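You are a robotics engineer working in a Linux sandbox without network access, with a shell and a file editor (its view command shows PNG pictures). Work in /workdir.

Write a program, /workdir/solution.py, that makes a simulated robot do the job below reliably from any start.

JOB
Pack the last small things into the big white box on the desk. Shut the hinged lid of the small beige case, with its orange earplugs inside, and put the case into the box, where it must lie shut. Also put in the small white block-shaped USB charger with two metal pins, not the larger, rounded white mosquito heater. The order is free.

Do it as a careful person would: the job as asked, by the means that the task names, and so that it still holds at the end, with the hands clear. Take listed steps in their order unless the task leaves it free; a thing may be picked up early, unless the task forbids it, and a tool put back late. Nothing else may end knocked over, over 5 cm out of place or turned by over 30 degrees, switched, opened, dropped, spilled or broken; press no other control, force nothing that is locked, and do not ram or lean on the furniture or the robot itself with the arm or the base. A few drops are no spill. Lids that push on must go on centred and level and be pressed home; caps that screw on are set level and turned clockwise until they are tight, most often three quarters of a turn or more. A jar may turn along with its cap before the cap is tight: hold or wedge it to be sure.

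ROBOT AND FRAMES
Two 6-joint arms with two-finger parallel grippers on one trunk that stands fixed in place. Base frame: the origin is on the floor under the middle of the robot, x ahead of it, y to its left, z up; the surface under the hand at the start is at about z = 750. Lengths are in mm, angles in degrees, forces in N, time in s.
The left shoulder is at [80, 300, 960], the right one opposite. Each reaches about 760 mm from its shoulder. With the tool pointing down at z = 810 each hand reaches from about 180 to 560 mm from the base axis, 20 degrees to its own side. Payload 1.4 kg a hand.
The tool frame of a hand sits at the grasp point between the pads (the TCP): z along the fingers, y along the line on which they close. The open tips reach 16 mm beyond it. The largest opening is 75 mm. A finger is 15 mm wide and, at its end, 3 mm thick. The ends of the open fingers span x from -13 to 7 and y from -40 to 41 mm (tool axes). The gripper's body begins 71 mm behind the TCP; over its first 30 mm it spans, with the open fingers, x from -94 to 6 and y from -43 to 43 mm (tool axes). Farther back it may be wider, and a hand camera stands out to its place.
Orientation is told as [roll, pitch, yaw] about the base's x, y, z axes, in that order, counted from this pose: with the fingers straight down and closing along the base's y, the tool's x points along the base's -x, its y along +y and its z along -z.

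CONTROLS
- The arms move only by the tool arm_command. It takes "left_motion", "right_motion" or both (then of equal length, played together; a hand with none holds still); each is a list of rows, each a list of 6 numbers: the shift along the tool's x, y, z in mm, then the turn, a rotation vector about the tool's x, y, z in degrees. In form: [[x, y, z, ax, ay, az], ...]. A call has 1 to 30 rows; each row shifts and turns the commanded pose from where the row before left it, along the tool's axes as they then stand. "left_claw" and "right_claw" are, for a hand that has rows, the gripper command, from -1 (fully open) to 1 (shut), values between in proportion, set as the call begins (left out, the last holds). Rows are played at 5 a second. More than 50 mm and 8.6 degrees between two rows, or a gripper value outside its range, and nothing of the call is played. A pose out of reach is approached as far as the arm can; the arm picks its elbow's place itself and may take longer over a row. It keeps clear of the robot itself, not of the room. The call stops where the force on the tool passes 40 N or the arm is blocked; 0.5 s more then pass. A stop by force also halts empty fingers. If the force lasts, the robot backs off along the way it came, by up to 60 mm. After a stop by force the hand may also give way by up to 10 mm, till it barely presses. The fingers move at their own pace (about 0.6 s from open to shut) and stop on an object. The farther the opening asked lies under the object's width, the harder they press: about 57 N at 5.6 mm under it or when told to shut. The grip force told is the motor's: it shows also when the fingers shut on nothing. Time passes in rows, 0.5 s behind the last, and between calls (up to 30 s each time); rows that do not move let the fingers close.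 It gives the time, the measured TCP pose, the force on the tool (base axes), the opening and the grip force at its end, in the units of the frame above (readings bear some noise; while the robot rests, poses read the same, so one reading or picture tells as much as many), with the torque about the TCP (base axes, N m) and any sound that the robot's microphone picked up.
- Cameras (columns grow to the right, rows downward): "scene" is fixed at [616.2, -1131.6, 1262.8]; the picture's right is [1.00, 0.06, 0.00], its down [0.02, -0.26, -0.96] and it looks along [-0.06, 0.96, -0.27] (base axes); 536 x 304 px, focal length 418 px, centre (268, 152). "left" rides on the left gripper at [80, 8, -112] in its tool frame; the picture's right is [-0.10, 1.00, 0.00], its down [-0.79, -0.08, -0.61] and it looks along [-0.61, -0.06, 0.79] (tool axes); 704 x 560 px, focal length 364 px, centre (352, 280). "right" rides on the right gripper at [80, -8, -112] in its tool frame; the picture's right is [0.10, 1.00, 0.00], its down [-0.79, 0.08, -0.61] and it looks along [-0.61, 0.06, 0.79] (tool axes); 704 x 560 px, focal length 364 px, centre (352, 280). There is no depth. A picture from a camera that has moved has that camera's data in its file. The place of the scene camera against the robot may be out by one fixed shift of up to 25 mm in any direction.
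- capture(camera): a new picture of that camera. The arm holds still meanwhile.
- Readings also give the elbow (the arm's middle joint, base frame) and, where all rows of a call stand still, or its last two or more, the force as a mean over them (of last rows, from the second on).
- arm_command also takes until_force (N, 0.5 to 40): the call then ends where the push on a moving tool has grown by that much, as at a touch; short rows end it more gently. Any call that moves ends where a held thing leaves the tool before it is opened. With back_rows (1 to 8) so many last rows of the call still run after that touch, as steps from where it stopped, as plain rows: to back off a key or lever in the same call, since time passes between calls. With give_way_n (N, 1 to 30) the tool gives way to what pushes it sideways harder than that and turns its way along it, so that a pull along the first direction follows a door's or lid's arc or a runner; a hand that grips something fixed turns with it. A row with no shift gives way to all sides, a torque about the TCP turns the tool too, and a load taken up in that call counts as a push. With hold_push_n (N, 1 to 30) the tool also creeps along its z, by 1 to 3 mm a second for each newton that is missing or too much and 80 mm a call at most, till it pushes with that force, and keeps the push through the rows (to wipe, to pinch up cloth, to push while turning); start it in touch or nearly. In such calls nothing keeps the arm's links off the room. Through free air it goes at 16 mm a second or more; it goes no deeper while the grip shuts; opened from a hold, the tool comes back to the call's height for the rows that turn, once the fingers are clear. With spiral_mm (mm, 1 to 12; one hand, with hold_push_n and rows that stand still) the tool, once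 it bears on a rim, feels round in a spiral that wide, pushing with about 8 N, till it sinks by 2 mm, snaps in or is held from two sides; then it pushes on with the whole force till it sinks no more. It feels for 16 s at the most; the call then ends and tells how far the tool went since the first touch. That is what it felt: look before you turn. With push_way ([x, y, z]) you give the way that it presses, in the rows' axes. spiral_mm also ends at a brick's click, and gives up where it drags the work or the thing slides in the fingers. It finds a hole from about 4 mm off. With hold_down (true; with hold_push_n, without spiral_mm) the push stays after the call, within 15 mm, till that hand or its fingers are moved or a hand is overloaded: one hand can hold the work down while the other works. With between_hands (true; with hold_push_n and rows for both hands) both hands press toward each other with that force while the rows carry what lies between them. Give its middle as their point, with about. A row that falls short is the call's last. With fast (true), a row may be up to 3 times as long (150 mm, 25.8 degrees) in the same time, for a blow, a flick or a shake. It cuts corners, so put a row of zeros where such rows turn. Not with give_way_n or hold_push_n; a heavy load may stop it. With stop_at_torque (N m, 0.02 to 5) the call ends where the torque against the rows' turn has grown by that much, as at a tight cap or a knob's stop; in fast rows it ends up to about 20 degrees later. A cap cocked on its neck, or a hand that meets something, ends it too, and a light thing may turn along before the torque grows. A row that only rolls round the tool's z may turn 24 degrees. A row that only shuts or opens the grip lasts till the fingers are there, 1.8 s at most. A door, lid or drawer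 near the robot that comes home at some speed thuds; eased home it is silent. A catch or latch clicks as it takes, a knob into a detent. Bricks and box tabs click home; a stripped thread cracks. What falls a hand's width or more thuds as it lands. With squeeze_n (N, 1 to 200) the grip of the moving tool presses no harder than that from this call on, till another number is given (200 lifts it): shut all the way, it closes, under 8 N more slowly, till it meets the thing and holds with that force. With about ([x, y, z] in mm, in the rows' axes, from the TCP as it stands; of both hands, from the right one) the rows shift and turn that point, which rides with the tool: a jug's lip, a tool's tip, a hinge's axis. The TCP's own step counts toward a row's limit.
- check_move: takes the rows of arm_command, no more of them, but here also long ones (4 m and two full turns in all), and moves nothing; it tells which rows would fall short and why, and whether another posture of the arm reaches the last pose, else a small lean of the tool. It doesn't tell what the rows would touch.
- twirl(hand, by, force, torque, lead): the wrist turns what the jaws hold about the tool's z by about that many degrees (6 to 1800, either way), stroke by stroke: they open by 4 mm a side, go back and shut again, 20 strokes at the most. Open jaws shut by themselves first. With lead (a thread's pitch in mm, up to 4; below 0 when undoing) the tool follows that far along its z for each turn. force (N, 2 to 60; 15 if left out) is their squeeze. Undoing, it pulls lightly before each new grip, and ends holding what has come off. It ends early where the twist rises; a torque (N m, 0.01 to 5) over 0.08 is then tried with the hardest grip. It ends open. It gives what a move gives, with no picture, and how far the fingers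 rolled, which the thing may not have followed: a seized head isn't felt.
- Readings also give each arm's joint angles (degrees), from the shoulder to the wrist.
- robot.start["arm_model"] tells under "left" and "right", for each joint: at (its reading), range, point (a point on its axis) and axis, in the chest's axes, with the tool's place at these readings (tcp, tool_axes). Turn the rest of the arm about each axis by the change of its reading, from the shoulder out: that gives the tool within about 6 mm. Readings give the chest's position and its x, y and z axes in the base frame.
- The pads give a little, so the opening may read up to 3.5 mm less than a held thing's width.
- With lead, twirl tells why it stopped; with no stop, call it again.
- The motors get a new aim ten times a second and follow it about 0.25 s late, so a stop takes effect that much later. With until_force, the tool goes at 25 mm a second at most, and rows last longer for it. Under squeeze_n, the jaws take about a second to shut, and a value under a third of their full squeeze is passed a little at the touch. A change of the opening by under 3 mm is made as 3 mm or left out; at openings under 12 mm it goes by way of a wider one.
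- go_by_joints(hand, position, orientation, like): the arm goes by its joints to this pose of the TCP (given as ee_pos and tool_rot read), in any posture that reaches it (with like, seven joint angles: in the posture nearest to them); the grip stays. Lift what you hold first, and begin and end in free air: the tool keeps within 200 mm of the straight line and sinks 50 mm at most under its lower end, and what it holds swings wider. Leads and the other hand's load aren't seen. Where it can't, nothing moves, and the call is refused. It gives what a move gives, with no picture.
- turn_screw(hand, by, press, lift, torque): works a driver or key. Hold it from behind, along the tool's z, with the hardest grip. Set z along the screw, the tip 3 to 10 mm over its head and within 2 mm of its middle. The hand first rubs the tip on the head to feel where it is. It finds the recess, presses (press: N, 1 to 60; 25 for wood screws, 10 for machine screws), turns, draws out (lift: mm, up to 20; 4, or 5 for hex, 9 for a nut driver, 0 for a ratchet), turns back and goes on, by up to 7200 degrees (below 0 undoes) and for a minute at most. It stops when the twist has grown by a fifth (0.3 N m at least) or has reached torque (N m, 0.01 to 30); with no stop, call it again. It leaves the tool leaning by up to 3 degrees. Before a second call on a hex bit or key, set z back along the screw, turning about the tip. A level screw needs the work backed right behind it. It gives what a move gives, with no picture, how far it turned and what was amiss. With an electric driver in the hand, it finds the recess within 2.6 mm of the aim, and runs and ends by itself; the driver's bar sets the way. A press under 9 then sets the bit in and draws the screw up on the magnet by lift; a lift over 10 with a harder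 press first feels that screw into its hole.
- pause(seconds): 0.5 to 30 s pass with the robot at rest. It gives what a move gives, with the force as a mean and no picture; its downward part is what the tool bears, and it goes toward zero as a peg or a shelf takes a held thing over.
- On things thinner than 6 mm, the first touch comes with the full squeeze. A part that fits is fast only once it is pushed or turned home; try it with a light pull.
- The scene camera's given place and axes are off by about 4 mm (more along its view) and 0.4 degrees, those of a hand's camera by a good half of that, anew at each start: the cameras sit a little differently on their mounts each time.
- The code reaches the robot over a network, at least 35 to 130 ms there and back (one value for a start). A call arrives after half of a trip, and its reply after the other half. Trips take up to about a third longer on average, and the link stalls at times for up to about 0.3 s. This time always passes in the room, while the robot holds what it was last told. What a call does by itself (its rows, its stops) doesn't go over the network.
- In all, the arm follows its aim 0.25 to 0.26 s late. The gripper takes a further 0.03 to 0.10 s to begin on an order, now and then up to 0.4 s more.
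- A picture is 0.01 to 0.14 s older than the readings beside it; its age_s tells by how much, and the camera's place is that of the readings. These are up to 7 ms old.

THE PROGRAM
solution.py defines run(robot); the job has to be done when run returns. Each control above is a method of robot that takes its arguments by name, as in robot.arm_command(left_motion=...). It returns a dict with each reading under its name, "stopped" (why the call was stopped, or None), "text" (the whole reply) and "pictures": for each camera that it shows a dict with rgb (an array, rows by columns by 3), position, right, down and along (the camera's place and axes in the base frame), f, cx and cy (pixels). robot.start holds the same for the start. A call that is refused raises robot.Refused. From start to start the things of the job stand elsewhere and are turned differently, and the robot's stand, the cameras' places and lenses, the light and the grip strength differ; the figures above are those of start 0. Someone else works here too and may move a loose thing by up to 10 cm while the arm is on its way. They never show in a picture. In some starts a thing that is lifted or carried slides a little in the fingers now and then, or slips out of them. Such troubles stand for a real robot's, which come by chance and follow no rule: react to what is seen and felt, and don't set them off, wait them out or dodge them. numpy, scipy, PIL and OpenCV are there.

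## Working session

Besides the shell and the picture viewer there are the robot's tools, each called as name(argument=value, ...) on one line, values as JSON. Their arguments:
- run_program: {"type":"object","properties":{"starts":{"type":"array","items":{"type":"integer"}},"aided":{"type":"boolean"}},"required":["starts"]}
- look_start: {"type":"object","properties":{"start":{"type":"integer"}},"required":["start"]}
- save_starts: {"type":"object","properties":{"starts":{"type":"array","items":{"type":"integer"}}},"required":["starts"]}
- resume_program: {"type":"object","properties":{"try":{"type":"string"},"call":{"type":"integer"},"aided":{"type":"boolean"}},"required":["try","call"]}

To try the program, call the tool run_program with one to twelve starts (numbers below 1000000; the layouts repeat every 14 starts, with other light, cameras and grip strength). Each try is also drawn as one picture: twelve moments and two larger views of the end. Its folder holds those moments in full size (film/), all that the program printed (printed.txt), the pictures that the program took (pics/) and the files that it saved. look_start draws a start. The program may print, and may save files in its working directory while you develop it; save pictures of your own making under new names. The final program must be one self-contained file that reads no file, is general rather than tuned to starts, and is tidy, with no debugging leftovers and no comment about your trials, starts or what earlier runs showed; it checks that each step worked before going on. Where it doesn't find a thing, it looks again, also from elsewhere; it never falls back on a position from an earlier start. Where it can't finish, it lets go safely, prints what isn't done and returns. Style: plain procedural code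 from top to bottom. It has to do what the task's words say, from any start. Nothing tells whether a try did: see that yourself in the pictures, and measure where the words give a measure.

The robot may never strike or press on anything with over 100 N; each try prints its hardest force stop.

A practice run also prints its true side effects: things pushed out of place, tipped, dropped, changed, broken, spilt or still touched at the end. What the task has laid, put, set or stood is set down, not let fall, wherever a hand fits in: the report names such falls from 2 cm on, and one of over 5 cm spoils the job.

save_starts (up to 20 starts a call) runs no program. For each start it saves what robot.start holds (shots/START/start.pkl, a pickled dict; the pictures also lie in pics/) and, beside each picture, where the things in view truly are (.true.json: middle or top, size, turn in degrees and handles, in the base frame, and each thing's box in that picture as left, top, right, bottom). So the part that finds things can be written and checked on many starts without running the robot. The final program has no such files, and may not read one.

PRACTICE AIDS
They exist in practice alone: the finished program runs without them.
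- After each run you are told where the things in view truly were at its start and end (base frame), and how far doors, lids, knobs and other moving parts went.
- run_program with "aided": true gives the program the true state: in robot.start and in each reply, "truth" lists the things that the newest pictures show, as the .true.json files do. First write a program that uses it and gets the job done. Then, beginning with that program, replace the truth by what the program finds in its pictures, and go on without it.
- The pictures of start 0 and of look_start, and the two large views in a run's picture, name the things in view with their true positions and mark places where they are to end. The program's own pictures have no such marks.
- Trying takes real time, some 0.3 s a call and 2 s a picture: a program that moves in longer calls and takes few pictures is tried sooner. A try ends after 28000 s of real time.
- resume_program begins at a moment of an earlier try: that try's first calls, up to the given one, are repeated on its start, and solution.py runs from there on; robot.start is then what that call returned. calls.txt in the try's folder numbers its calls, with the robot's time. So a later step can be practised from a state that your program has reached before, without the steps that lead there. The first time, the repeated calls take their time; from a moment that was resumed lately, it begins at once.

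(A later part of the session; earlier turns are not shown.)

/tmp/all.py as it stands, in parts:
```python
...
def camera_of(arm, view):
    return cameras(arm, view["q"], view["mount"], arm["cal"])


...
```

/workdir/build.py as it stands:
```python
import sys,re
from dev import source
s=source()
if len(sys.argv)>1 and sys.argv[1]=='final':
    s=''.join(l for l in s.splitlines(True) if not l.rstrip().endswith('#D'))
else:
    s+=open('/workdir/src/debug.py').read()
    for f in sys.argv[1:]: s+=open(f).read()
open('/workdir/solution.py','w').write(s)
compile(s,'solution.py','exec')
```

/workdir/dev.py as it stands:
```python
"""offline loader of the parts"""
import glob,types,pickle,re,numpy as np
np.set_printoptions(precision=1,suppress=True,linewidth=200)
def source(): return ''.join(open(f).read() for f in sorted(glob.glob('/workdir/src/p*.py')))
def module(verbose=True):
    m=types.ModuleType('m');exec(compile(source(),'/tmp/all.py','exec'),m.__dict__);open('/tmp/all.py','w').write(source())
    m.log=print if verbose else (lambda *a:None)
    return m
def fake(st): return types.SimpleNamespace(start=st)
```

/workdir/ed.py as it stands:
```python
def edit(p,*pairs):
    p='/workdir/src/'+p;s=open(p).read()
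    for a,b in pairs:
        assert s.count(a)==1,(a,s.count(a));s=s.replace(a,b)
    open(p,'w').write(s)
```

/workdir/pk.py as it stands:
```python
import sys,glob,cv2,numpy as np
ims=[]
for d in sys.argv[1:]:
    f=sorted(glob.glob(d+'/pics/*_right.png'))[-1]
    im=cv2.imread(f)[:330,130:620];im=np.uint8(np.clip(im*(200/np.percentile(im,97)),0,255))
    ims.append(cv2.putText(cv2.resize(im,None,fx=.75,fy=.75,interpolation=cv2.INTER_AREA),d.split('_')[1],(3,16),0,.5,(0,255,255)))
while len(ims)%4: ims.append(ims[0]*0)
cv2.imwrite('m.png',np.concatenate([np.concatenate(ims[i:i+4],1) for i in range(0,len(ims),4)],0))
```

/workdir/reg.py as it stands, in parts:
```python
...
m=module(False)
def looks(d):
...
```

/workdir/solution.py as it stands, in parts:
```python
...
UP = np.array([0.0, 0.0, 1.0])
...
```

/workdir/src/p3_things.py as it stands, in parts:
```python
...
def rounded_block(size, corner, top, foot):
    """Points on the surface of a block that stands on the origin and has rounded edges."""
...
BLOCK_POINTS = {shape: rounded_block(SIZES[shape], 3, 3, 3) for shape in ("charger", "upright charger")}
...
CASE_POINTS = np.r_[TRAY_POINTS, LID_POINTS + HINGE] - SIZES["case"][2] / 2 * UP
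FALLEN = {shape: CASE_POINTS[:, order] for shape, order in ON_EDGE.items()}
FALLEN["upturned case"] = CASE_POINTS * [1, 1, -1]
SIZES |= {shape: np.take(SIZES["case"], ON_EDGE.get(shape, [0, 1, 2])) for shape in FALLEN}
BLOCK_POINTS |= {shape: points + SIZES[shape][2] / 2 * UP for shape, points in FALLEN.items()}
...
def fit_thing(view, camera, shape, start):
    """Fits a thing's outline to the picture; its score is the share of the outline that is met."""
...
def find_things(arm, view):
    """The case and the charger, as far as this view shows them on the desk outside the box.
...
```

run_program(starts=[6,10,12,13,1,4], aided=true)

```text
start 6: the program ran to its end; ended at 369 s after 199 calls; force stops 0; side effects: none; picture: runs/050_start6/film.png
truly, at the start (base frame, mm): earplug case lid middle [508.0, 50.0, 785.0], turned to 100.0 degrees (shut 0.0, open 115.0); beige earplug case middle [480.0, 50.0, 757.0], turned -90.0 degrees; big white box middle [736.0, -13.0, 812.0], turned -91.0 degrees; white usb charger middle [500.0, -130.0, 763.0], turned -89.0 degrees; orange earplug middle [474.0, 50.0, 759.0], turned 0.0 degrees; orange earplug middle [486.0, 50.0, 759.0], turned -179.0 degrees; white carton of cotton pads middle [668.0, 122.0, 762.0], turned -91.0 degrees; flat white carton of floss middle [733.0, 121.0, 758.0], turned -91.0 degrees; thick white supply flex middle [614.0, 612.0, 738.0]; slim white toothbrush carton middle [739.0, 53.0, 762.0], turned -91.0 degrees; cap of the shampoo tube middle [722.0, 21.0, 767.0], turned -92.0 degrees
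truly, at the end (base frame, mm): earplug case lid middle [691.0, -56.0, 781.0], turned to -0.0 degrees (shut 0.0, open 115.0); beige earplug case middle [693.0, -55.0, 771.0], turned -87.0 degrees; big white box middle [736.0, -13.0, 812.0], turned -91.0 degrees; white carton of cotton pads middle [668.0, 122.0, 762.0], turned -91.0 degrees; orange earplug middle [685.0, -62.0, 771.0], turned 164.0 degrees; orange earplug middle [682.0, -47.0, 772.0], turned 171.0 degrees; flat white carton of floss middle [733.0, 121.0, 758.0], turned -91.0 degrees; thick white supply flex middle [614.0, 612.0, 738.0]; slim white toothbrush carton middle [739.0, 53.0, 762.0], turned -91.0 degrees; cap of the shampoo tube middle [722.0, 21.0, 767.0], turned -92.0 degrees
truly, parts that move: earplug case lid turns from 0 (shut) to 115 (open) degrees: 100 at the start, -0 to 100 on the way, -0 at the end; red switch of the socket block turns from -12 (shut) to 12 (open) degrees: -12 at the start, -12 to -12 on the way, -12 at the end
DROPPED case [(array([549., -84., 757.]), 0)]
DROPPED case [(array([556., -13., 757.]), 0)]
DROPPED charger [(array([ 538., -149.,  764.]), 90)]
DROPPED charger [(array([442., -87., 763.]), 90)]
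The charger and the shut case are in the box.

start 10: the program ran to its end; ended at 426 s after 236 calls; force stops 0; side effects: none; picture: runs/050_start10/film.png
truly, at the start (base frame, mm): earplug case lid middle [508.0, 50.0, 785.0], turned to 100.0 degrees (shut 0.0, open 115.0); beige earplug case middle [480.0, 50.0, 757.0], turned -90.0 degrees; big white box middle [736.0, -13.0, 812.0], turned -91.0 degrees; white usb charger middle [500.0, -130.0, 763.0], turned -89.0 degrees; orange earplug middle [474.0, 50.0, 759.0], turned 0.0 degrees; orange earplug middle [486.0, 50.0, 759.0], turned -179.0 degrees; white carton of cotton pads middle [668.0, 122.0, 762.0], turned -91.0 degrees; flat white carton of floss middle [733.0, 121.0, 758.0], turned -91.0 degrees; thick white supply flex middle [614.0, 612.0, 738.0]; slim white toothbrush carton middle [739.0, 53.0, 762.0], turned -91.0 degrees; cap of the shampoo tube middle [722.0, 21.0, 767.0], turned -92.0 degrees
truly, at the end (base frame, mm): earplug case lid middle [696.0, -52.0, 782.0], turned to -0.0 degrees (shut 0.0, open 115.0); beige earplug case middle [697.0, -51.0, 772.0], turned -101.0 degrees; big white box middle [736.0, -13.0, 812.0], turned -91.0 degrees; white carton of cotton pads middle [668.0, 122.0, 762.0], turned -91.0 degrees; orange earplug middle [690.0, -58.0, 772.0], turned -165.0 degrees; flat white carton of floss middle [733.0, 121.0, 758.0], turned -91.0 degrees; orange earplug middle [688.0, -41.0, 773.0], turned 174.0 degrees; thick white supply flex middle [614.0, 612.0, 738.0]; slim white toothbrush carton middle [739.0, 53.0, 762.0], turned -91.0 degrees; cap of the shampoo tube middle [722.0, 21.0, 767.0], turned -92.0 degrees
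truly, parts that move: earplug case lid turns from 0 (shut) to 115 (open) degrees: 100 at the start, -0 to 100 on the way, -0 at the end; red switch of the socket block turns from -12 (shut) to 12 (open) degrees: -12 at the start, -12 to -12 on the way, -12 at the end
DROPPED case [(array([527., -60., 757.]), 0)]
DROPPED case [(array([570.,   0., 757.]), 0)]
DROPPED charger [(array([589., -46., 763.]), 90)]
DROPPED charger [(array([ 568., -148.,  776.]), 180)]
The charger and the shut case are in the box.

start 12: the program ran to its end; ended at 426 s after 233 calls; force stops 0; side effects: none; picture: runs/050_start12/film.png
truly, at the start (base frame, mm): earplug case lid middle [508.0, 50.0, 785.0], turned to 100.0 degrees (shut 0.0, open 115.0); beige earplug case middle [480.0, 50.0, 757.0], turned -90.0 degrees; big white box middle [736.0, -13.0, 812.0], turned -91.0 degrees; white usb charger middle [500.0, -130.0, 763.0], turned -89.0 degrees; orange earplug middle [474.0, 50.0, 759.0], turned 0.0 degrees; orange earplug middle [486.0, 50.0, 759.0], turned -179.0 degrees; white carton of cotton pads middle [668.0, 122.0, 762.0], turned -91.0 degrees; flat white carton of floss middle [733.0, 121.0, 758.0], turned -91.0 degrees; thick white supply flex middle [614.0, 612.0, 738.0]; slim white toothbrush carton middle [739.0, 53.0, 762.0], turned -91.0 degrees; cap of the shampoo tube middle [722.0, 21.0, 767.0], turned -92.0 degrees
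truly, at the end (base frame, mm): earplug case lid middle [701.0, -60.0, 781.0], turned to -0.0 degrees (shut 0.0, open 115.0); beige earplug case middle [703.0, -58.0, 771.0], turned -90.0 degrees; big white box middle [736.0, -13.0, 812.0], turned -91.0 degrees; white carton of cotton pads middle [668.0, 122.0, 762.0], turned -91.0 degrees; orange earplug middle [698.0, -67.0, 770.0], turned 136.0 degrees; orange earplug middle [692.0, -58.0, 771.0], turned 59.0 degrees; flat white carton of floss middle [733.0, 121.0, 758.0], turned -91.0 degrees; thick white supply flex middle [614.0, 612.0, 738.0]; slim white toothbrush carton middle [739.0, 53.0, 762.0], turned -91.0 degrees; cap of the shampoo tube middle [722.0, 21.0, 767.0], turned -92.0 degrees
truly, parts that move: earplug case lid turns from 0 (shut) to 115 (open) degrees: 100 at the start, -0 to 100 on the way, -0 at the end; red switch of the socket block turns from -12 (shut) to 12 (open) degrees: -12 at the start, -12 to -12 on the way, -12 at the end
DROPPED case [(array([532.,  36., 757.]), 0)]
DROPPED case [(array([526., -10., 757.]), 0)]
t149 stopped in row 6 (right hand): the held thing left the tool; the commanded pose is now the measured one
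DROPPED charger [(array([ 593., -136.,  763.]), 90)]
DROPPED charger [(array([448., 102., 764.]), 90)]
The charger and the shut case are in the box.

start 13: the program ran to its end; ended at 384 s after 205 calls; force stops 0; side effects: none; picture: runs/050_start13/film.png
truly, at the start (base frame, mm): earplug case lid middle [508.0, 50.0, 785.0], turned to 100.0 degrees (shut 0.0, open 115.0); beige earplug case middle [480.0, 50.0, 757.0], turned -90.0 degrees; big white box middle [736.0, -13.0, 812.0], turned -91.0 degrees; white usb charger middle [500.0, -130.0, 763.0], turned -89.0 degrees; orange earplug middle [474.0, 50.0, 759.0], turned 0.0 degrees; orange earplug middle [486.0, 50.0, 759.0], turned -179.0 degrees; white carton of cotton pads middle [668.0, 122.0, 762.0], turned -91.0 degrees; flat white carton of floss middle [733.0, 121.0, 758.0], turned -91.0 degrees; thick white supply flex middle [614.0, 612.0, 738.0]; pale pouch with a shower cap middle [686.0, -49.0, 759.0]; slim white toothbrush carton middle [739.0, 53.0, 762.0], turned -91.0 degrees; cap of the shampoo tube middle [722.0, 21.0, 767.0], turned -92.0 degrees
truly, at the end (base frame, mm): earplug case lid middle [712.0, -30.0, 781.0], turned to -0.0 degrees (shut 0.0, open 115.0); beige earplug case middle [712.0, -33.0, 771.0], turned -152.0 degrees; big white box middle [736.0, -13.0, 812.0], turned -91.0 degrees; white carton of cotton pads middle [668.0, 122.0, 762.0], turned -91.0 degrees; flat white carton of floss middle [733.0, 121.0, 758.0], turned -91.0 degrees; thick white supply flex middle [614.0, 612.0, 738.0]; pale pouch with a shower cap middle [690.0, -46.0, 760.0]; orange earplug middle [708.0, -32.0, 772.0], turned -80.0 degrees; orange earplug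 middle [706.0, -24.0, 770.0], turned 114.0 degrees; slim white toothbrush carton middle [739.0, 53.0, 762.0], turned -91.0 degrees; cap of the shampoo tube middle [722.0, 21.0, 767.0], turned -92.0 degrees
truly, parts that move: earplug case lid turns from 0 (shut) to 115 (open) degrees: 100 at the start, -0 to 100 on the way, -0 at the end
DROPPED case [(array([530.,   1., 757.]), 0)]
DROPPED case [(array([569., -74., 757.]), 0)]
DROPPED charger [(array([414.,  22., 764.]), 90)]
DROPPED charger [(array([ 541., -107.,  763.]), 90)]
The charger and the shut case are in the box.

start 1: the program ran to its end; ended at 509 s after 270 calls; force stops 0; side effects: none; picture: runs/050_start1/film.png
truly, at the start (base frame, mm): earplug case lid middle [508.0, 50.0, 785.0], turned to 100.0 degrees (shut 0.0, open 115.0); beige earplug case middle [480.0, 50.0, 757.0], turned -90.0 degrees; big white box middle [736.0, -13.0, 812.0], turned -91.0 degrees; white usb charger middle [500.0, -130.0, 763.0], turned -89.0 degrees; orange earplug middle [474.0, 50.0, 759.0], turned 0.0 degrees; orange earplug middle [486.0, 50.0, 759.0], turned -179.0 degrees; white carton of cotton pads middle [668.0, 122.0, 762.0], turned -91.0 degrees; flat white carton of floss middle [733.0, 121.0, 758.0], turned -91.0 degrees; thick white supply flex middle [614.0, 612.0, 738.0]; slim white toothbrush carton middle [739.0, 53.0, 762.0], turned -91.0 degrees; cap of the shampoo tube middle [722.0, 21.0, 767.0], turned -92.0 degrees
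truly, at the end (base frame, mm): earplug case lid middle [710.0, -56.0, 767.0], turned to -0.0 degrees (shut 0.0, open 115.0); beige earplug case middle [709.0, -59.0, 776.0], turned -90.0 degrees; big white box middle [738.0, -12.0, 812.0], turned -91.0 degrees; white carton of cotton pads middle [669.0, 123.0, 762.0], turned -91.0 degrees; flat white carton of floss middle [734.0, 122.0, 758.0], turned -91.0 degrees; orange earplug middle [707.0, -74.0, 768.0], turned 92.0 degrees; orange earplug middle [699.0, -60.0, 772.0], turned 179.0 degrees; thick white supply flex middle [614.0, 612.0, 738.0]; slim white toothbrush carton middle [741.0, 53.0, 762.0], turned -91.0 degrees; cap of the shampoo tube middle [724.0, 22.0, 767.0], turned -91.0 degrees
truly, parts that move: earplug case lid turns from 0 (shut) to 115 (open) degrees: 100 at the start, -0 to 100 on the way, -0 at the end; red switch of the socket block turns from -12 (shut) to 12 (open) degrees: -12 at the start, -12 to -12 on the way, -12 at the end
DROPPED case [(array([553., -85., 770.]), 86)]
DROPPED case [(array([ 534., -112.,  764.]), 180)]
DROPPED charger [(array([541., -55., 763.]), 90)]
DROPPED charger [(array([582., -86., 764.]), 90)]
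The charger and the shut case are in the box.

start 4: the program ran to its end; ended at 441 s after 235 calls; force stops 0; side effects: none; picture: runs/050_start4/film.png
truly, at the start (base frame, mm): earplug case lid middle [508.0, 50.0, 785.0], turned to 100.0 degrees (shut 0.0, open 115.0); beige earplug case middle [480.0, 50.0, 757.0], turned -90.0 degrees; big white box middle [736.0, -13.0, 812.0], turned -91.0 degrees; white usb charger middle [500.0, -130.0, 763.0], turned -89.0 degrees; orange earplug middle [474.0, 50.0, 759.0], turned 0.0 degrees; orange earplug middle [486.0, 50.0, 759.0], turned -179.0 degrees; white carton of cotton pads middle [668.0, 122.0, 762.0], turned -91.0 degrees; thick white supply flex middle [614.0, 612.0, 738.0]
truly, at the end (base frame, mm): earplug case lid middle [695.0, -57.0, 782.0], turned to -0.0 degrees (shut 0.0, open 115.0); beige earplug case middle [697.0, -55.0, 771.0], turned -80.0 degrees; big white box middle [736.0, -13.0, 812.0], turned -91.0 degrees; white carton of cotton pads middle [668.0, 122.0, 762.0], turned -91.0 degrees; orange earplug middle [696.0, -69.0, 770.0], turned -101.0 degrees; orange earplug middle [694.0, -60.0, 772.0], turned 70.0 degrees; thick white supply flex middle [614.0, 612.0, 738.0]
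truly, parts that move: earplug case lid turns from 0 (shut) to 115 (open) degrees: 100 at the start, -0 to 100 on the way, -0 at the end; red switch of the socket block turns from -12 (shut) to 12 (open) degrees: -12 at the start, -12 to -12 on the way, -12 at the end
DROPPED case [(array([570.,  61., 757.]), 0)]
DROPPED case [(array([557., -35., 757.]), 0)]
DROPPED charger [(array([ 504., -130.,  764.]), 90)]
DROPPED charger [(array([ 513., -137.,  763.]), 90)]
The charger and the shut case are in the box.
```

```bash
cd /workdir && python3 sm.py 050 | cut -c1-330; python3 pk.py runs/050_*; cp -r src old/src_v8; python3 build.py final; awk 'length>120 {print FNR": "length}' solution.py; wc -l solution.py; python3 -m pyflakes solution.py 2>&1 | head; grep -n "log(\|trace(\|PEEKS\|#D\|open(\|truth\|print(" solution.py; python3 - <<'E'
import ast,re
s=open('/workdir/solution.py').read();t=ast.parse(s)
names=[n.name for n in t.body if isinstance(n,ast.FunctionDef)]+[x.id for n in t.body if isinstance(n,ast.Assign) for x in n.targets if isinstance(x,ast.Name)]
print('unused:',[n for n in names if len(re.findall(r'\b%s\b'%n,s))<2])
for f in ast.walk(t):
    if isinstance(f,ast.FunctionDef):
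        st={n.id for n in ast.walk(f) if isinstance(n,ast.Name) and isinstance(n.ctx,ast.Store)}|{a.arg for a in f.args.args}
        ld={n.id for n in ast.walk(f) if isinstance(n,ast.Name) and isinstance(n.ctx,ast.Load)}
        if st-ld-{'_'}: print(f.name,st-ld-{'_'})
import builtins
g=set(names)|set(dir(builtins))|{'cv2','np','least_squares','minimize','Rotation'}
for f in t.body:
    if isinstance(f,ast.FunctionDef):
        st={n.id for n in ast.walk(f) if isinstance(n,ast.Name) and isinstance(n.ctx,ast.Store)}|{a.arg for n in ast.walk(f) if isinstance(n,(ast.FunctionDef,ast.Lambda)) for a in n.args.args+([n.args.kwarg] if n.args.kwarg else [])}|{n.name for n in ast.walk(f) if isinstance(n,(ast.FunctionDef,ast.ExceptHandler))}
        ld={n.id for n in ast.walk(f) if isinstance(n,ast.Name) and isinstance(n.ctx,ast.Load)}
        if ld-st-g: print('undefined',f.name,ld-st-g)
E
```

```text
start1 t509 lid2 grip17 entry2 box 738,-12,812 t0 case 709,-59,776 t160 chg 707,-123,786 t90 | case rel 702,-54,786 chg rel 707,-119,796 | news ['2172 0', '2080 0']
start4 t440 lid2 grip13 entry2 case 697,-55,771 t13 chg 704,-122,785 t90 | 63:case MOVED 594,96 case rel 702,-55,789 chg rel 704,-122,788 | news ['1396 0', '2276 0']
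start6 t368 lid2 grip9 entry2 case 693,-55,771 t8 chg 718,-122,785 t90 | case rel 698,-54,789 chg rel 718,-122,787 | news ['956 0', '2456 0']
start10 t426 lid2 grip14 entry2 case 697,-51,772 t8 chg 714,-120,798 t180 | case rel 701,-52,792 chg rel 712,-117,804 | news ['1420 0', '1496 0']
start12 t426 lid2 grip14 entry2 case 703,-58,771 t14 chg 724,-121,786 t90 | 77:the held thing left the tool case rel 706,-52,799 chg rel 723,-120,795 | news ['1672 0', '2028 0']
start13 t383 lid2 grip13 entry2 case 712,-33,771 t14 chg 721,-122,785 t90 | case rel 706,-56,797 chg rel 719,-122,803 | news ['2452 0', '2728 0']
1305 solution.py
python3.13: No module named pyflakes
193:            "blue": np.log(rgb[..., 2] / rgb[..., 1]),
194:            "light": np.log(cv2.GaussianBlur(picture["rgb"].mean(2, np.float32), (0, 0), 0.6) + 8)}
324:    lit = (view["light"] > np.log(35)) & (view["free"] > 0)
1209:    return {"q": q, "stand": len(arm["boxes"]), "colours": np.log(colours + 10),
1305:    print("Not done: " + "; ".join(faults) if faults else "The charger and the shut case are in the box.")
unused: []
```

View /workdir/m.png

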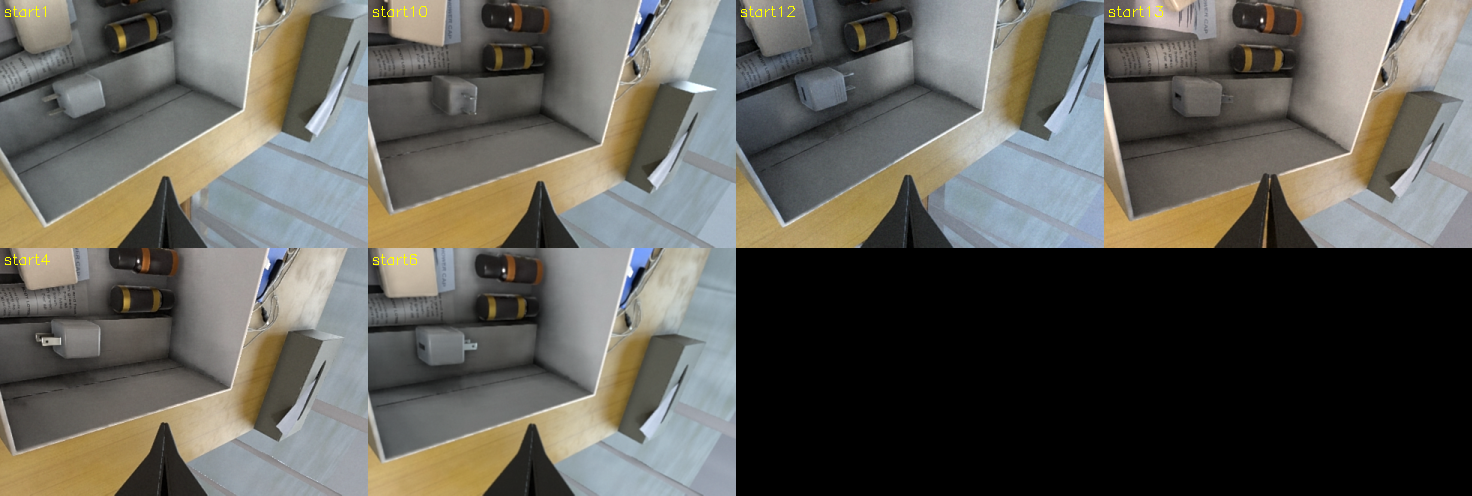

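```bash
cd /workdir && grep -n "" runs/050_start4/log.txt | awk '/>5[3-9] /{f=1} />7[0-9] /{f=0} f' | grep -v settle | cut -c1-200; echo; grep "grip plan\|place\|DROPPED\|slide" runs/050_start1/log.txt | cut -c1-100 | tr '\n' ';'
```

```text
149:   >53 t102 [544.7  18.2 894.8] F [ 2.  1. -2.] w 0.0 38.3  lid -0 case 570,61,757 y-34 t0 box 736,-13,812 y-91 t0 charger 500,-130,763 y-89 t90  
150:   >54 t104 [544.9  18.3 895.1] F [ 1.  2. -2.] w 0.0 37.3  lid -0 case 570,61,757 y-34 t0 box 736,-13,812 y-91 t0 charger 500,-130,763 y-89 t90  
151:DROPPED case
152: travel hop [0. 0.] 19.0 49.0 [535.  -2. 864.]
153:   >55 t108 [535.3  -3.2 860.8] F [-1.  0. -0.] w 0.0 38.0  lid -0 case 570,61,757 y-34 t0 box 736,-13,812 y-91 t0 charger 500,-130,763 y-89 t90  
154:  box 2.5 of 4.0
155:  cost 32.1 -> 35.5 [738.4  -8.4  -0.7] 1 13
156:  blob [571.  64.] [('casase', 0.96, 0.99), ('casase', 0.89, 0.99), ('casase', 0.89, 0.99), ('casase', 0.84, 0.98)]
157:   @56 LOOK True {'case': ('case', array([571.6,  66.5,  56.7,   0.1,   0. ]), 0.99)}
158: travel hop [0. 0.] 29.0 59.0 [549.  35. 859.]
159:   >57 t112 [548.1  33.4 856.6] F [ 5.  2. -0.] w 0.0 37.8  lid -0 case 570,61,757 y-34 t0 box 736,-13,812 y-91 t0 charger 500,-130,763 y-89 t90  
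160:  box 2.8 of 4.4
161:  cost 35.5 -> 37.5 [738.5  -7.8  -0.7] 1 14
162:  blob [569.  63.] [('casase', 0.96, 1.0), ('casase', 0.9, 1.0), ('casase', 0.85, 0.99), ('casase', 0.89, 0.94)]
163:   @58 LOOK True {'case': ('case', array([570.8,  65.3,  56.6,  -0.2,   0.7]), 1.0)}
164: grip plan 0.0 50.0 0.0 10.0 inf -6.0
165: grip plan 0 50 -22 0 8.0 16.0
166: grip plan 0 50 -22 0 8.0 16.0
167: travel hop [-10.   9.] 3.0 21.0 [565.  62. 828.]
168:   >59 t117 [563.8  61.4 825.4] F [-5. -4.  2.] w 74.5 0.2  lid -0 case 570,61,757 y-34 t0 box 736,-13,812 y-91 t0 charger 500,-130,763 y-89 t90  
169:  box 2.1 of 3.0
170:  cost 37.5 -> 39.9 [738.7  -7.1  -0.6] 1 15
171:  blob [563.  61.] [('casase', 0.86, 0.99), ('casase', 0.93, 0.98), ('casase', 0.91, 0.98), ('casase', 0.83, 0.96)]
172:   @60 LOOK True {'case': ('case', array([569.7,  65.1,  56.5,   0.1,   0.5]), 0.98)}
173: still there [-1.1 -0.2 -0.1  0.3 -0.2] 0.98
174: grip plan 0 50 -22 0 8.0 17.0
175: travel hop [0. 0.] 1.0 19.0 [564.  61. 801.]
176:   >61 t120 [563.9  60.8 801.5] F [ 1. -0.  3.] w 74.5 0.0  lid -0 case 570,61,757 y-34 t0 box 736,-13,812 y-91 t0 charger 500,-130,763 y-89 t90  
178:   >62 t121 [562.1  60.3 767.1] F [-1. -1.  2.] w 74.5 0.1  lid -0 case 570,61,757 y-34 t0 box 736,-13,812 y-91 t0 charger 500,-130,763 y-89 t90  
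180:   >63 t125 [561.8  60.9 766.5] F [ 0. -1.  0.] w 0.0 45.2  lid -0 case 594,96,757 y-81 t0 box 736,-13,812 y-91 t0 charger 500,-130,763 y-89 t90  
181:   >64 t127 [561.8  60.9 766.5] F [-1. -2.  1.] w 0.0 45.1  lid -0 case 594,96,757 y-81 t0 box 736,-13,812 y-91 t0 charger 500,-130,763 y-89 t90  
182:   >65 t128 [562.2  59.9 765.4] F [-2. -2.  1.] w 20.0 0.0  lid -0 case 594,96,757 y-81 t0 box 736,-13,812 y-91 t0 charger 500,-130,763 y-89 t90  
183:   >66 t130 [560.   59.5 820.9] F [ 1.  1. -2.] w 20.0 0.0  lid -0 case 594,96,757 y-81 t0 box 736,-13,812 y-91 t0 charger 500,-130,763 y-89 t90  
184: travel hop [0. 0.] 2.0 32.0 [556.  28. 859.]
185:   >67 t133 [553.3  29.  853.5] F [-8. -2. -1.] w 0.0 0.0  lid -0 case 594,96,757 y-81 t0 box 736,-13,812 y-91 t0 charger 500,-130,763 y-89 t90  
186:  box 1.9 of 4.0
187:  cost 39.9 -> 44.1 [739.   -7.2  -0.7] 1 16
188:  blob [593.  94.] [('casase', 0.94, 0.98), ('casase', 0.91, 0.98), ('casase', 0.85, 0.98), ('uptase', 0.9, 0.95)]
189:   @68 LOOK True {'case': ('case', array([597.6,  98.7,  10.7,   1. ,   0.1]), 0.98)}
190: travel hop [0. 0.] 10.0 40.0 [567.  74. 859.]
191:   >69 t136 [566.8  72.6 856.3] F [-6. -4. -0.] w 0.0 0.1  lid -0 case 594,96,757 y-81 t0 box 736,-13,812 y-91 t0 charger 500,-130,763 y-89 t90  
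192:  box 3.3 of 4.7
193:  cost 44.1 -> 48.3 [739.2  -7.3  -0.7] 1 17
194:  blob [588.  97.] [('uptase', 0.86, 0.9), ('uptase', 0.87, 0.89), ('casase', 0.84, 0.84), ('casase', 0.9, 0.83)]
195:   @70 LOOK True {'case': ('uptu', array([598.3, 102.5, 189.9,   0. ,   3.7]), 0.9)}
196: grip plan 0.0 50.0 0.0 10.0 inf -273.0
197: grip plan 180 50 0 -9 5.5 22.0
198: grip plan 180 50 0 -9 5.5 22.0
199: travel hop [-10.   9.] 3.0 14.0 [583. 100. 831.]

 grip plan 180.0 50.0 0.0 10.0 3.3 21.0; grip plan 180.0 50.0 0.0 10.0 3.3 21.0; grip plan 180.0 50.0 0.0 10.0 3.3 21.0; slide 0.78 0.080;DROPPED case; grip plan 0.0 50.0 0.0 10.0 5.4 13.0; grip plan 0 50 0 0 0.0 20.0; grip plan 0 50 0 0 0.0 20.0; grip plan 180 50 0 0 0.0 21.0; place [-111. -106.    0.] 24.0; grip plan 0.0 50.0 0.0 10.0 3.3 25.0; grip plan 0.0 50.0 0.0 10.0 3.3 25.0; grip plan 0.0 50.0 0.0 10.0 3.3 22.0; slide 0.75 0.065;DROPPED case; grip plan 0.0 28.0 0.0 10.0 7.5 13.0; grip plan 0.0 28.0 0.0 10.0 7.5 13.0; grip plan 0.0 28.0 0.0 10.0 7.5 13.0; slide 0.04 0.041; place [-22.  74.   0.] 22.0; grip plan 0.0 41.0 0.0 10.0 4.2 18.0; grip plan 0.0 41.0 0.0 10.0 4.2 18.0; grip plan 0.0 41.0 0.0 10.0 4.2 17.0; slide 0.68 0.062; slide 0.35 0.061; place [0. 0. 0.] 20.0; grip plan 0.0 41.0 0.0 10.0 4.2 16.0; grip plan 0.0 41.0 0.0 10.0 4.2 16.0; grip plan 0.0 41.0 0.0 10.0 4.2 17.0; slide 0.68 0.061; slide 0.35 0.059; place [0. 0. 0.] 21.0; grip plan 180.0 41.0 0.0 10.0 4.2 16.0; grip plan 180.0 41.0 0.0 10.0 4.2 16.0; grip plan 0.0 41.0 0.0 10.0 4.2 17.0; slide 0.63 0.064; slide 0.37 0.064; grip plan 0.0 50.0 0.0 0.0 0.0 26.0; grip plan 0.0 50.0 0.0 0.0 0.0 26.0; grip plan 0.0 50.0 0.0 0.0 0.0 25.0; slide 0.96 0.150;DROPPED charger; grip plan 180.0 50.0 0.0 0.0 0.0 27.0; grip plan 180.0 50.0 0.0 0.0 0.0 27.0; grip plan 180.0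 50.0 0.0 0.0 0.0 27.0; slide 0.91 0.170;DROPPED charger; grip plan 0.0 50.0 0.0 0.0 inf -247.0; grip plan 180 50 0 -9 5.5 19.0; grip plan 180 50 0 -9 5.5 19.0; grip plan 180 50 22 0 8.0 18.0; place [-83.  -8.   0.] 20.0; place [-83.  -8.   0.] 20.0; grip plan 0.0 50.0 0.0 0.0 0.0 23.0; grip plan 0.0 50.0 0.0 0.0 0.0 23.0; grip plan 0.0 50.0 0.0 0.0 0.0 23.0; slide 0.80 0.120; slide 0.69 0.124;
```

```bash
cd /workdir && cat > t51.py <<'E'
from reg import *
V=[]
for d in sorted(glob.glob('runs/048_*')+glob.glob('runs/049_*')+glob.glob('runs/050_*')):
    n=0
    for f,arm,v,T in looks(d):
        if 'case' not in T or arm['hand']!='right' or arm['load'] is not None: continue
        c=T['case']
        if c['centre'][2]>770 or c['centre'][0]>610 or not(c['tilt']>170 or (c['tilt']<3 and T['lid']['now']<2 and n<3)): continue
        cam=m.camera_of(arm,v)
        if np.linalg.norm(cam[0]-c['centre'])>260: continue
        arm['fell']=True;t=m.find_things(arm,v).get('case')
        if t is None: continue
        n+=c['tilt']<3
        V.append((c['tilt']>170,{k:v[k] for k in('f','centre','clear','free','blue','rgb','wood')},cam,t['state']*[1,1,1,0,0]))
print(sum(x[0] for x in V),len(V))
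def test(name,P):
    m.BLOCK_POINTS['upturned case']=P;o=name
    for up in (True,False):
        F=[max((m.fit_thing(v,cam,'upturned case',s+[0,0,k,0,0]) for k in (0,180)),key=lambda f:f['score']) for u,v,cam,s in V if u==up]
        o+=' | score %.2f h %.1f sd %.1f'%(np.mean([f['score'] for f in F]),np.mean([f['state'][4] for f in F]),np.std([f['state'][4] for f in F]))
    print(o,flush=True)
P0=m.BLOCK_POINTS['upturned case']
test('now',P0)
for up in (True,False):
    F=[max((m.fit_thing(v,cam,'case',s+[0,0,k,0,0]) for k in (0,180)),key=lambda f:f['score']) for u,v,cam,s in V if u==up]
    print('as case',up,np.mean([f['score'] for f in F]).round(2),np.mean([f['state'][4] for f in F]).round(1))
for size in ((42,53.5,21),(42.5,54,21.5)):
  for c,top,foot in ((7.5,5,1.5),(6,5,1.5),(6,4,1.5),(5,5,1.5),(5,6,1.5)):
    test(str((size,c,top,foot)),m.rounded_block(size,c,top,foot))
E
python3 t51.py
```

```text
27 78
now | score 0.91 h 2.3 sd 2.3 | score 0.70 h 5.0 sd 1.1
as case True 0.79 -3.3
as case False 0.9 0.3
((42, 53.5, 21), 7.5, 5, 1.5) | score 0.73 h -1.6 sd 2.0 | score 0.72 h 1.3 sd 1.3
((42, 53.5, 21), 6, 5, 1.5) | score 0.78 h -2.3 sd 2.1 | score 0.73 h 0.7 sd 1.3
((42, 53.5, 21), 6, 4, 1.5) | score 0.77 h -3.4 sd 2.2 | score 0.69 h 0.1 sd 1.4
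((42, 53.5, 21), 5, 5, 1.5) | score 0.78 h -2.5 sd 1.9 | score 0.72 h 0.4 sd 1.3
((42, 53.5, 21), 5, 6, 1.5) | score 0.79 h -1.4 sd 1.7 | score 0.73 h 1.1 sd 1.3
((42.5, 54, 21.5), 7.5, 5, 1.5) | score 0.73 h -3.9 sd 2.1 | score 0.69 h -0.4 sd 1.6
((42.5, 54, 21.5), 6, 5, 1.5) | score 0.77 h -4.5 sd 2.3 | score 0.70 h -1.0 sd 1.8
((42.5, 54, 21.5), 6, 4, 1.5) | score 0.74 h -5.6 sd 2.3 | score 0.69 h -2.0 sd 2.0
((42.5, 54, 21.5), 5, 5, 1.5) | score 0.75 h -4.8 sd 2.2 | score 0.72 h -1.3 sd 2.0
((42.5, 54, 21.5), 5, 6, 1.5) | score 0.77 h -3.6 sd 2.0 | score 0.71 h -0.3 sd 1.7
```

```bash
cd /workdir && python3 - <<'E'
from ed import edit
edit('p3_things.py',
('''FALLEN["upturned case"] = CASE_POINTS * [1, 1, -1]
''','''FALLEN["upturned case"] = CASE_POINTS * [1, 1, -1] + 2 * UP
'''))
E
python3 build.py final; awk 'length>120 {print FNR": "length}' solution.py; cp solution.py old/final_v1.py
```

```text
(no output)
```

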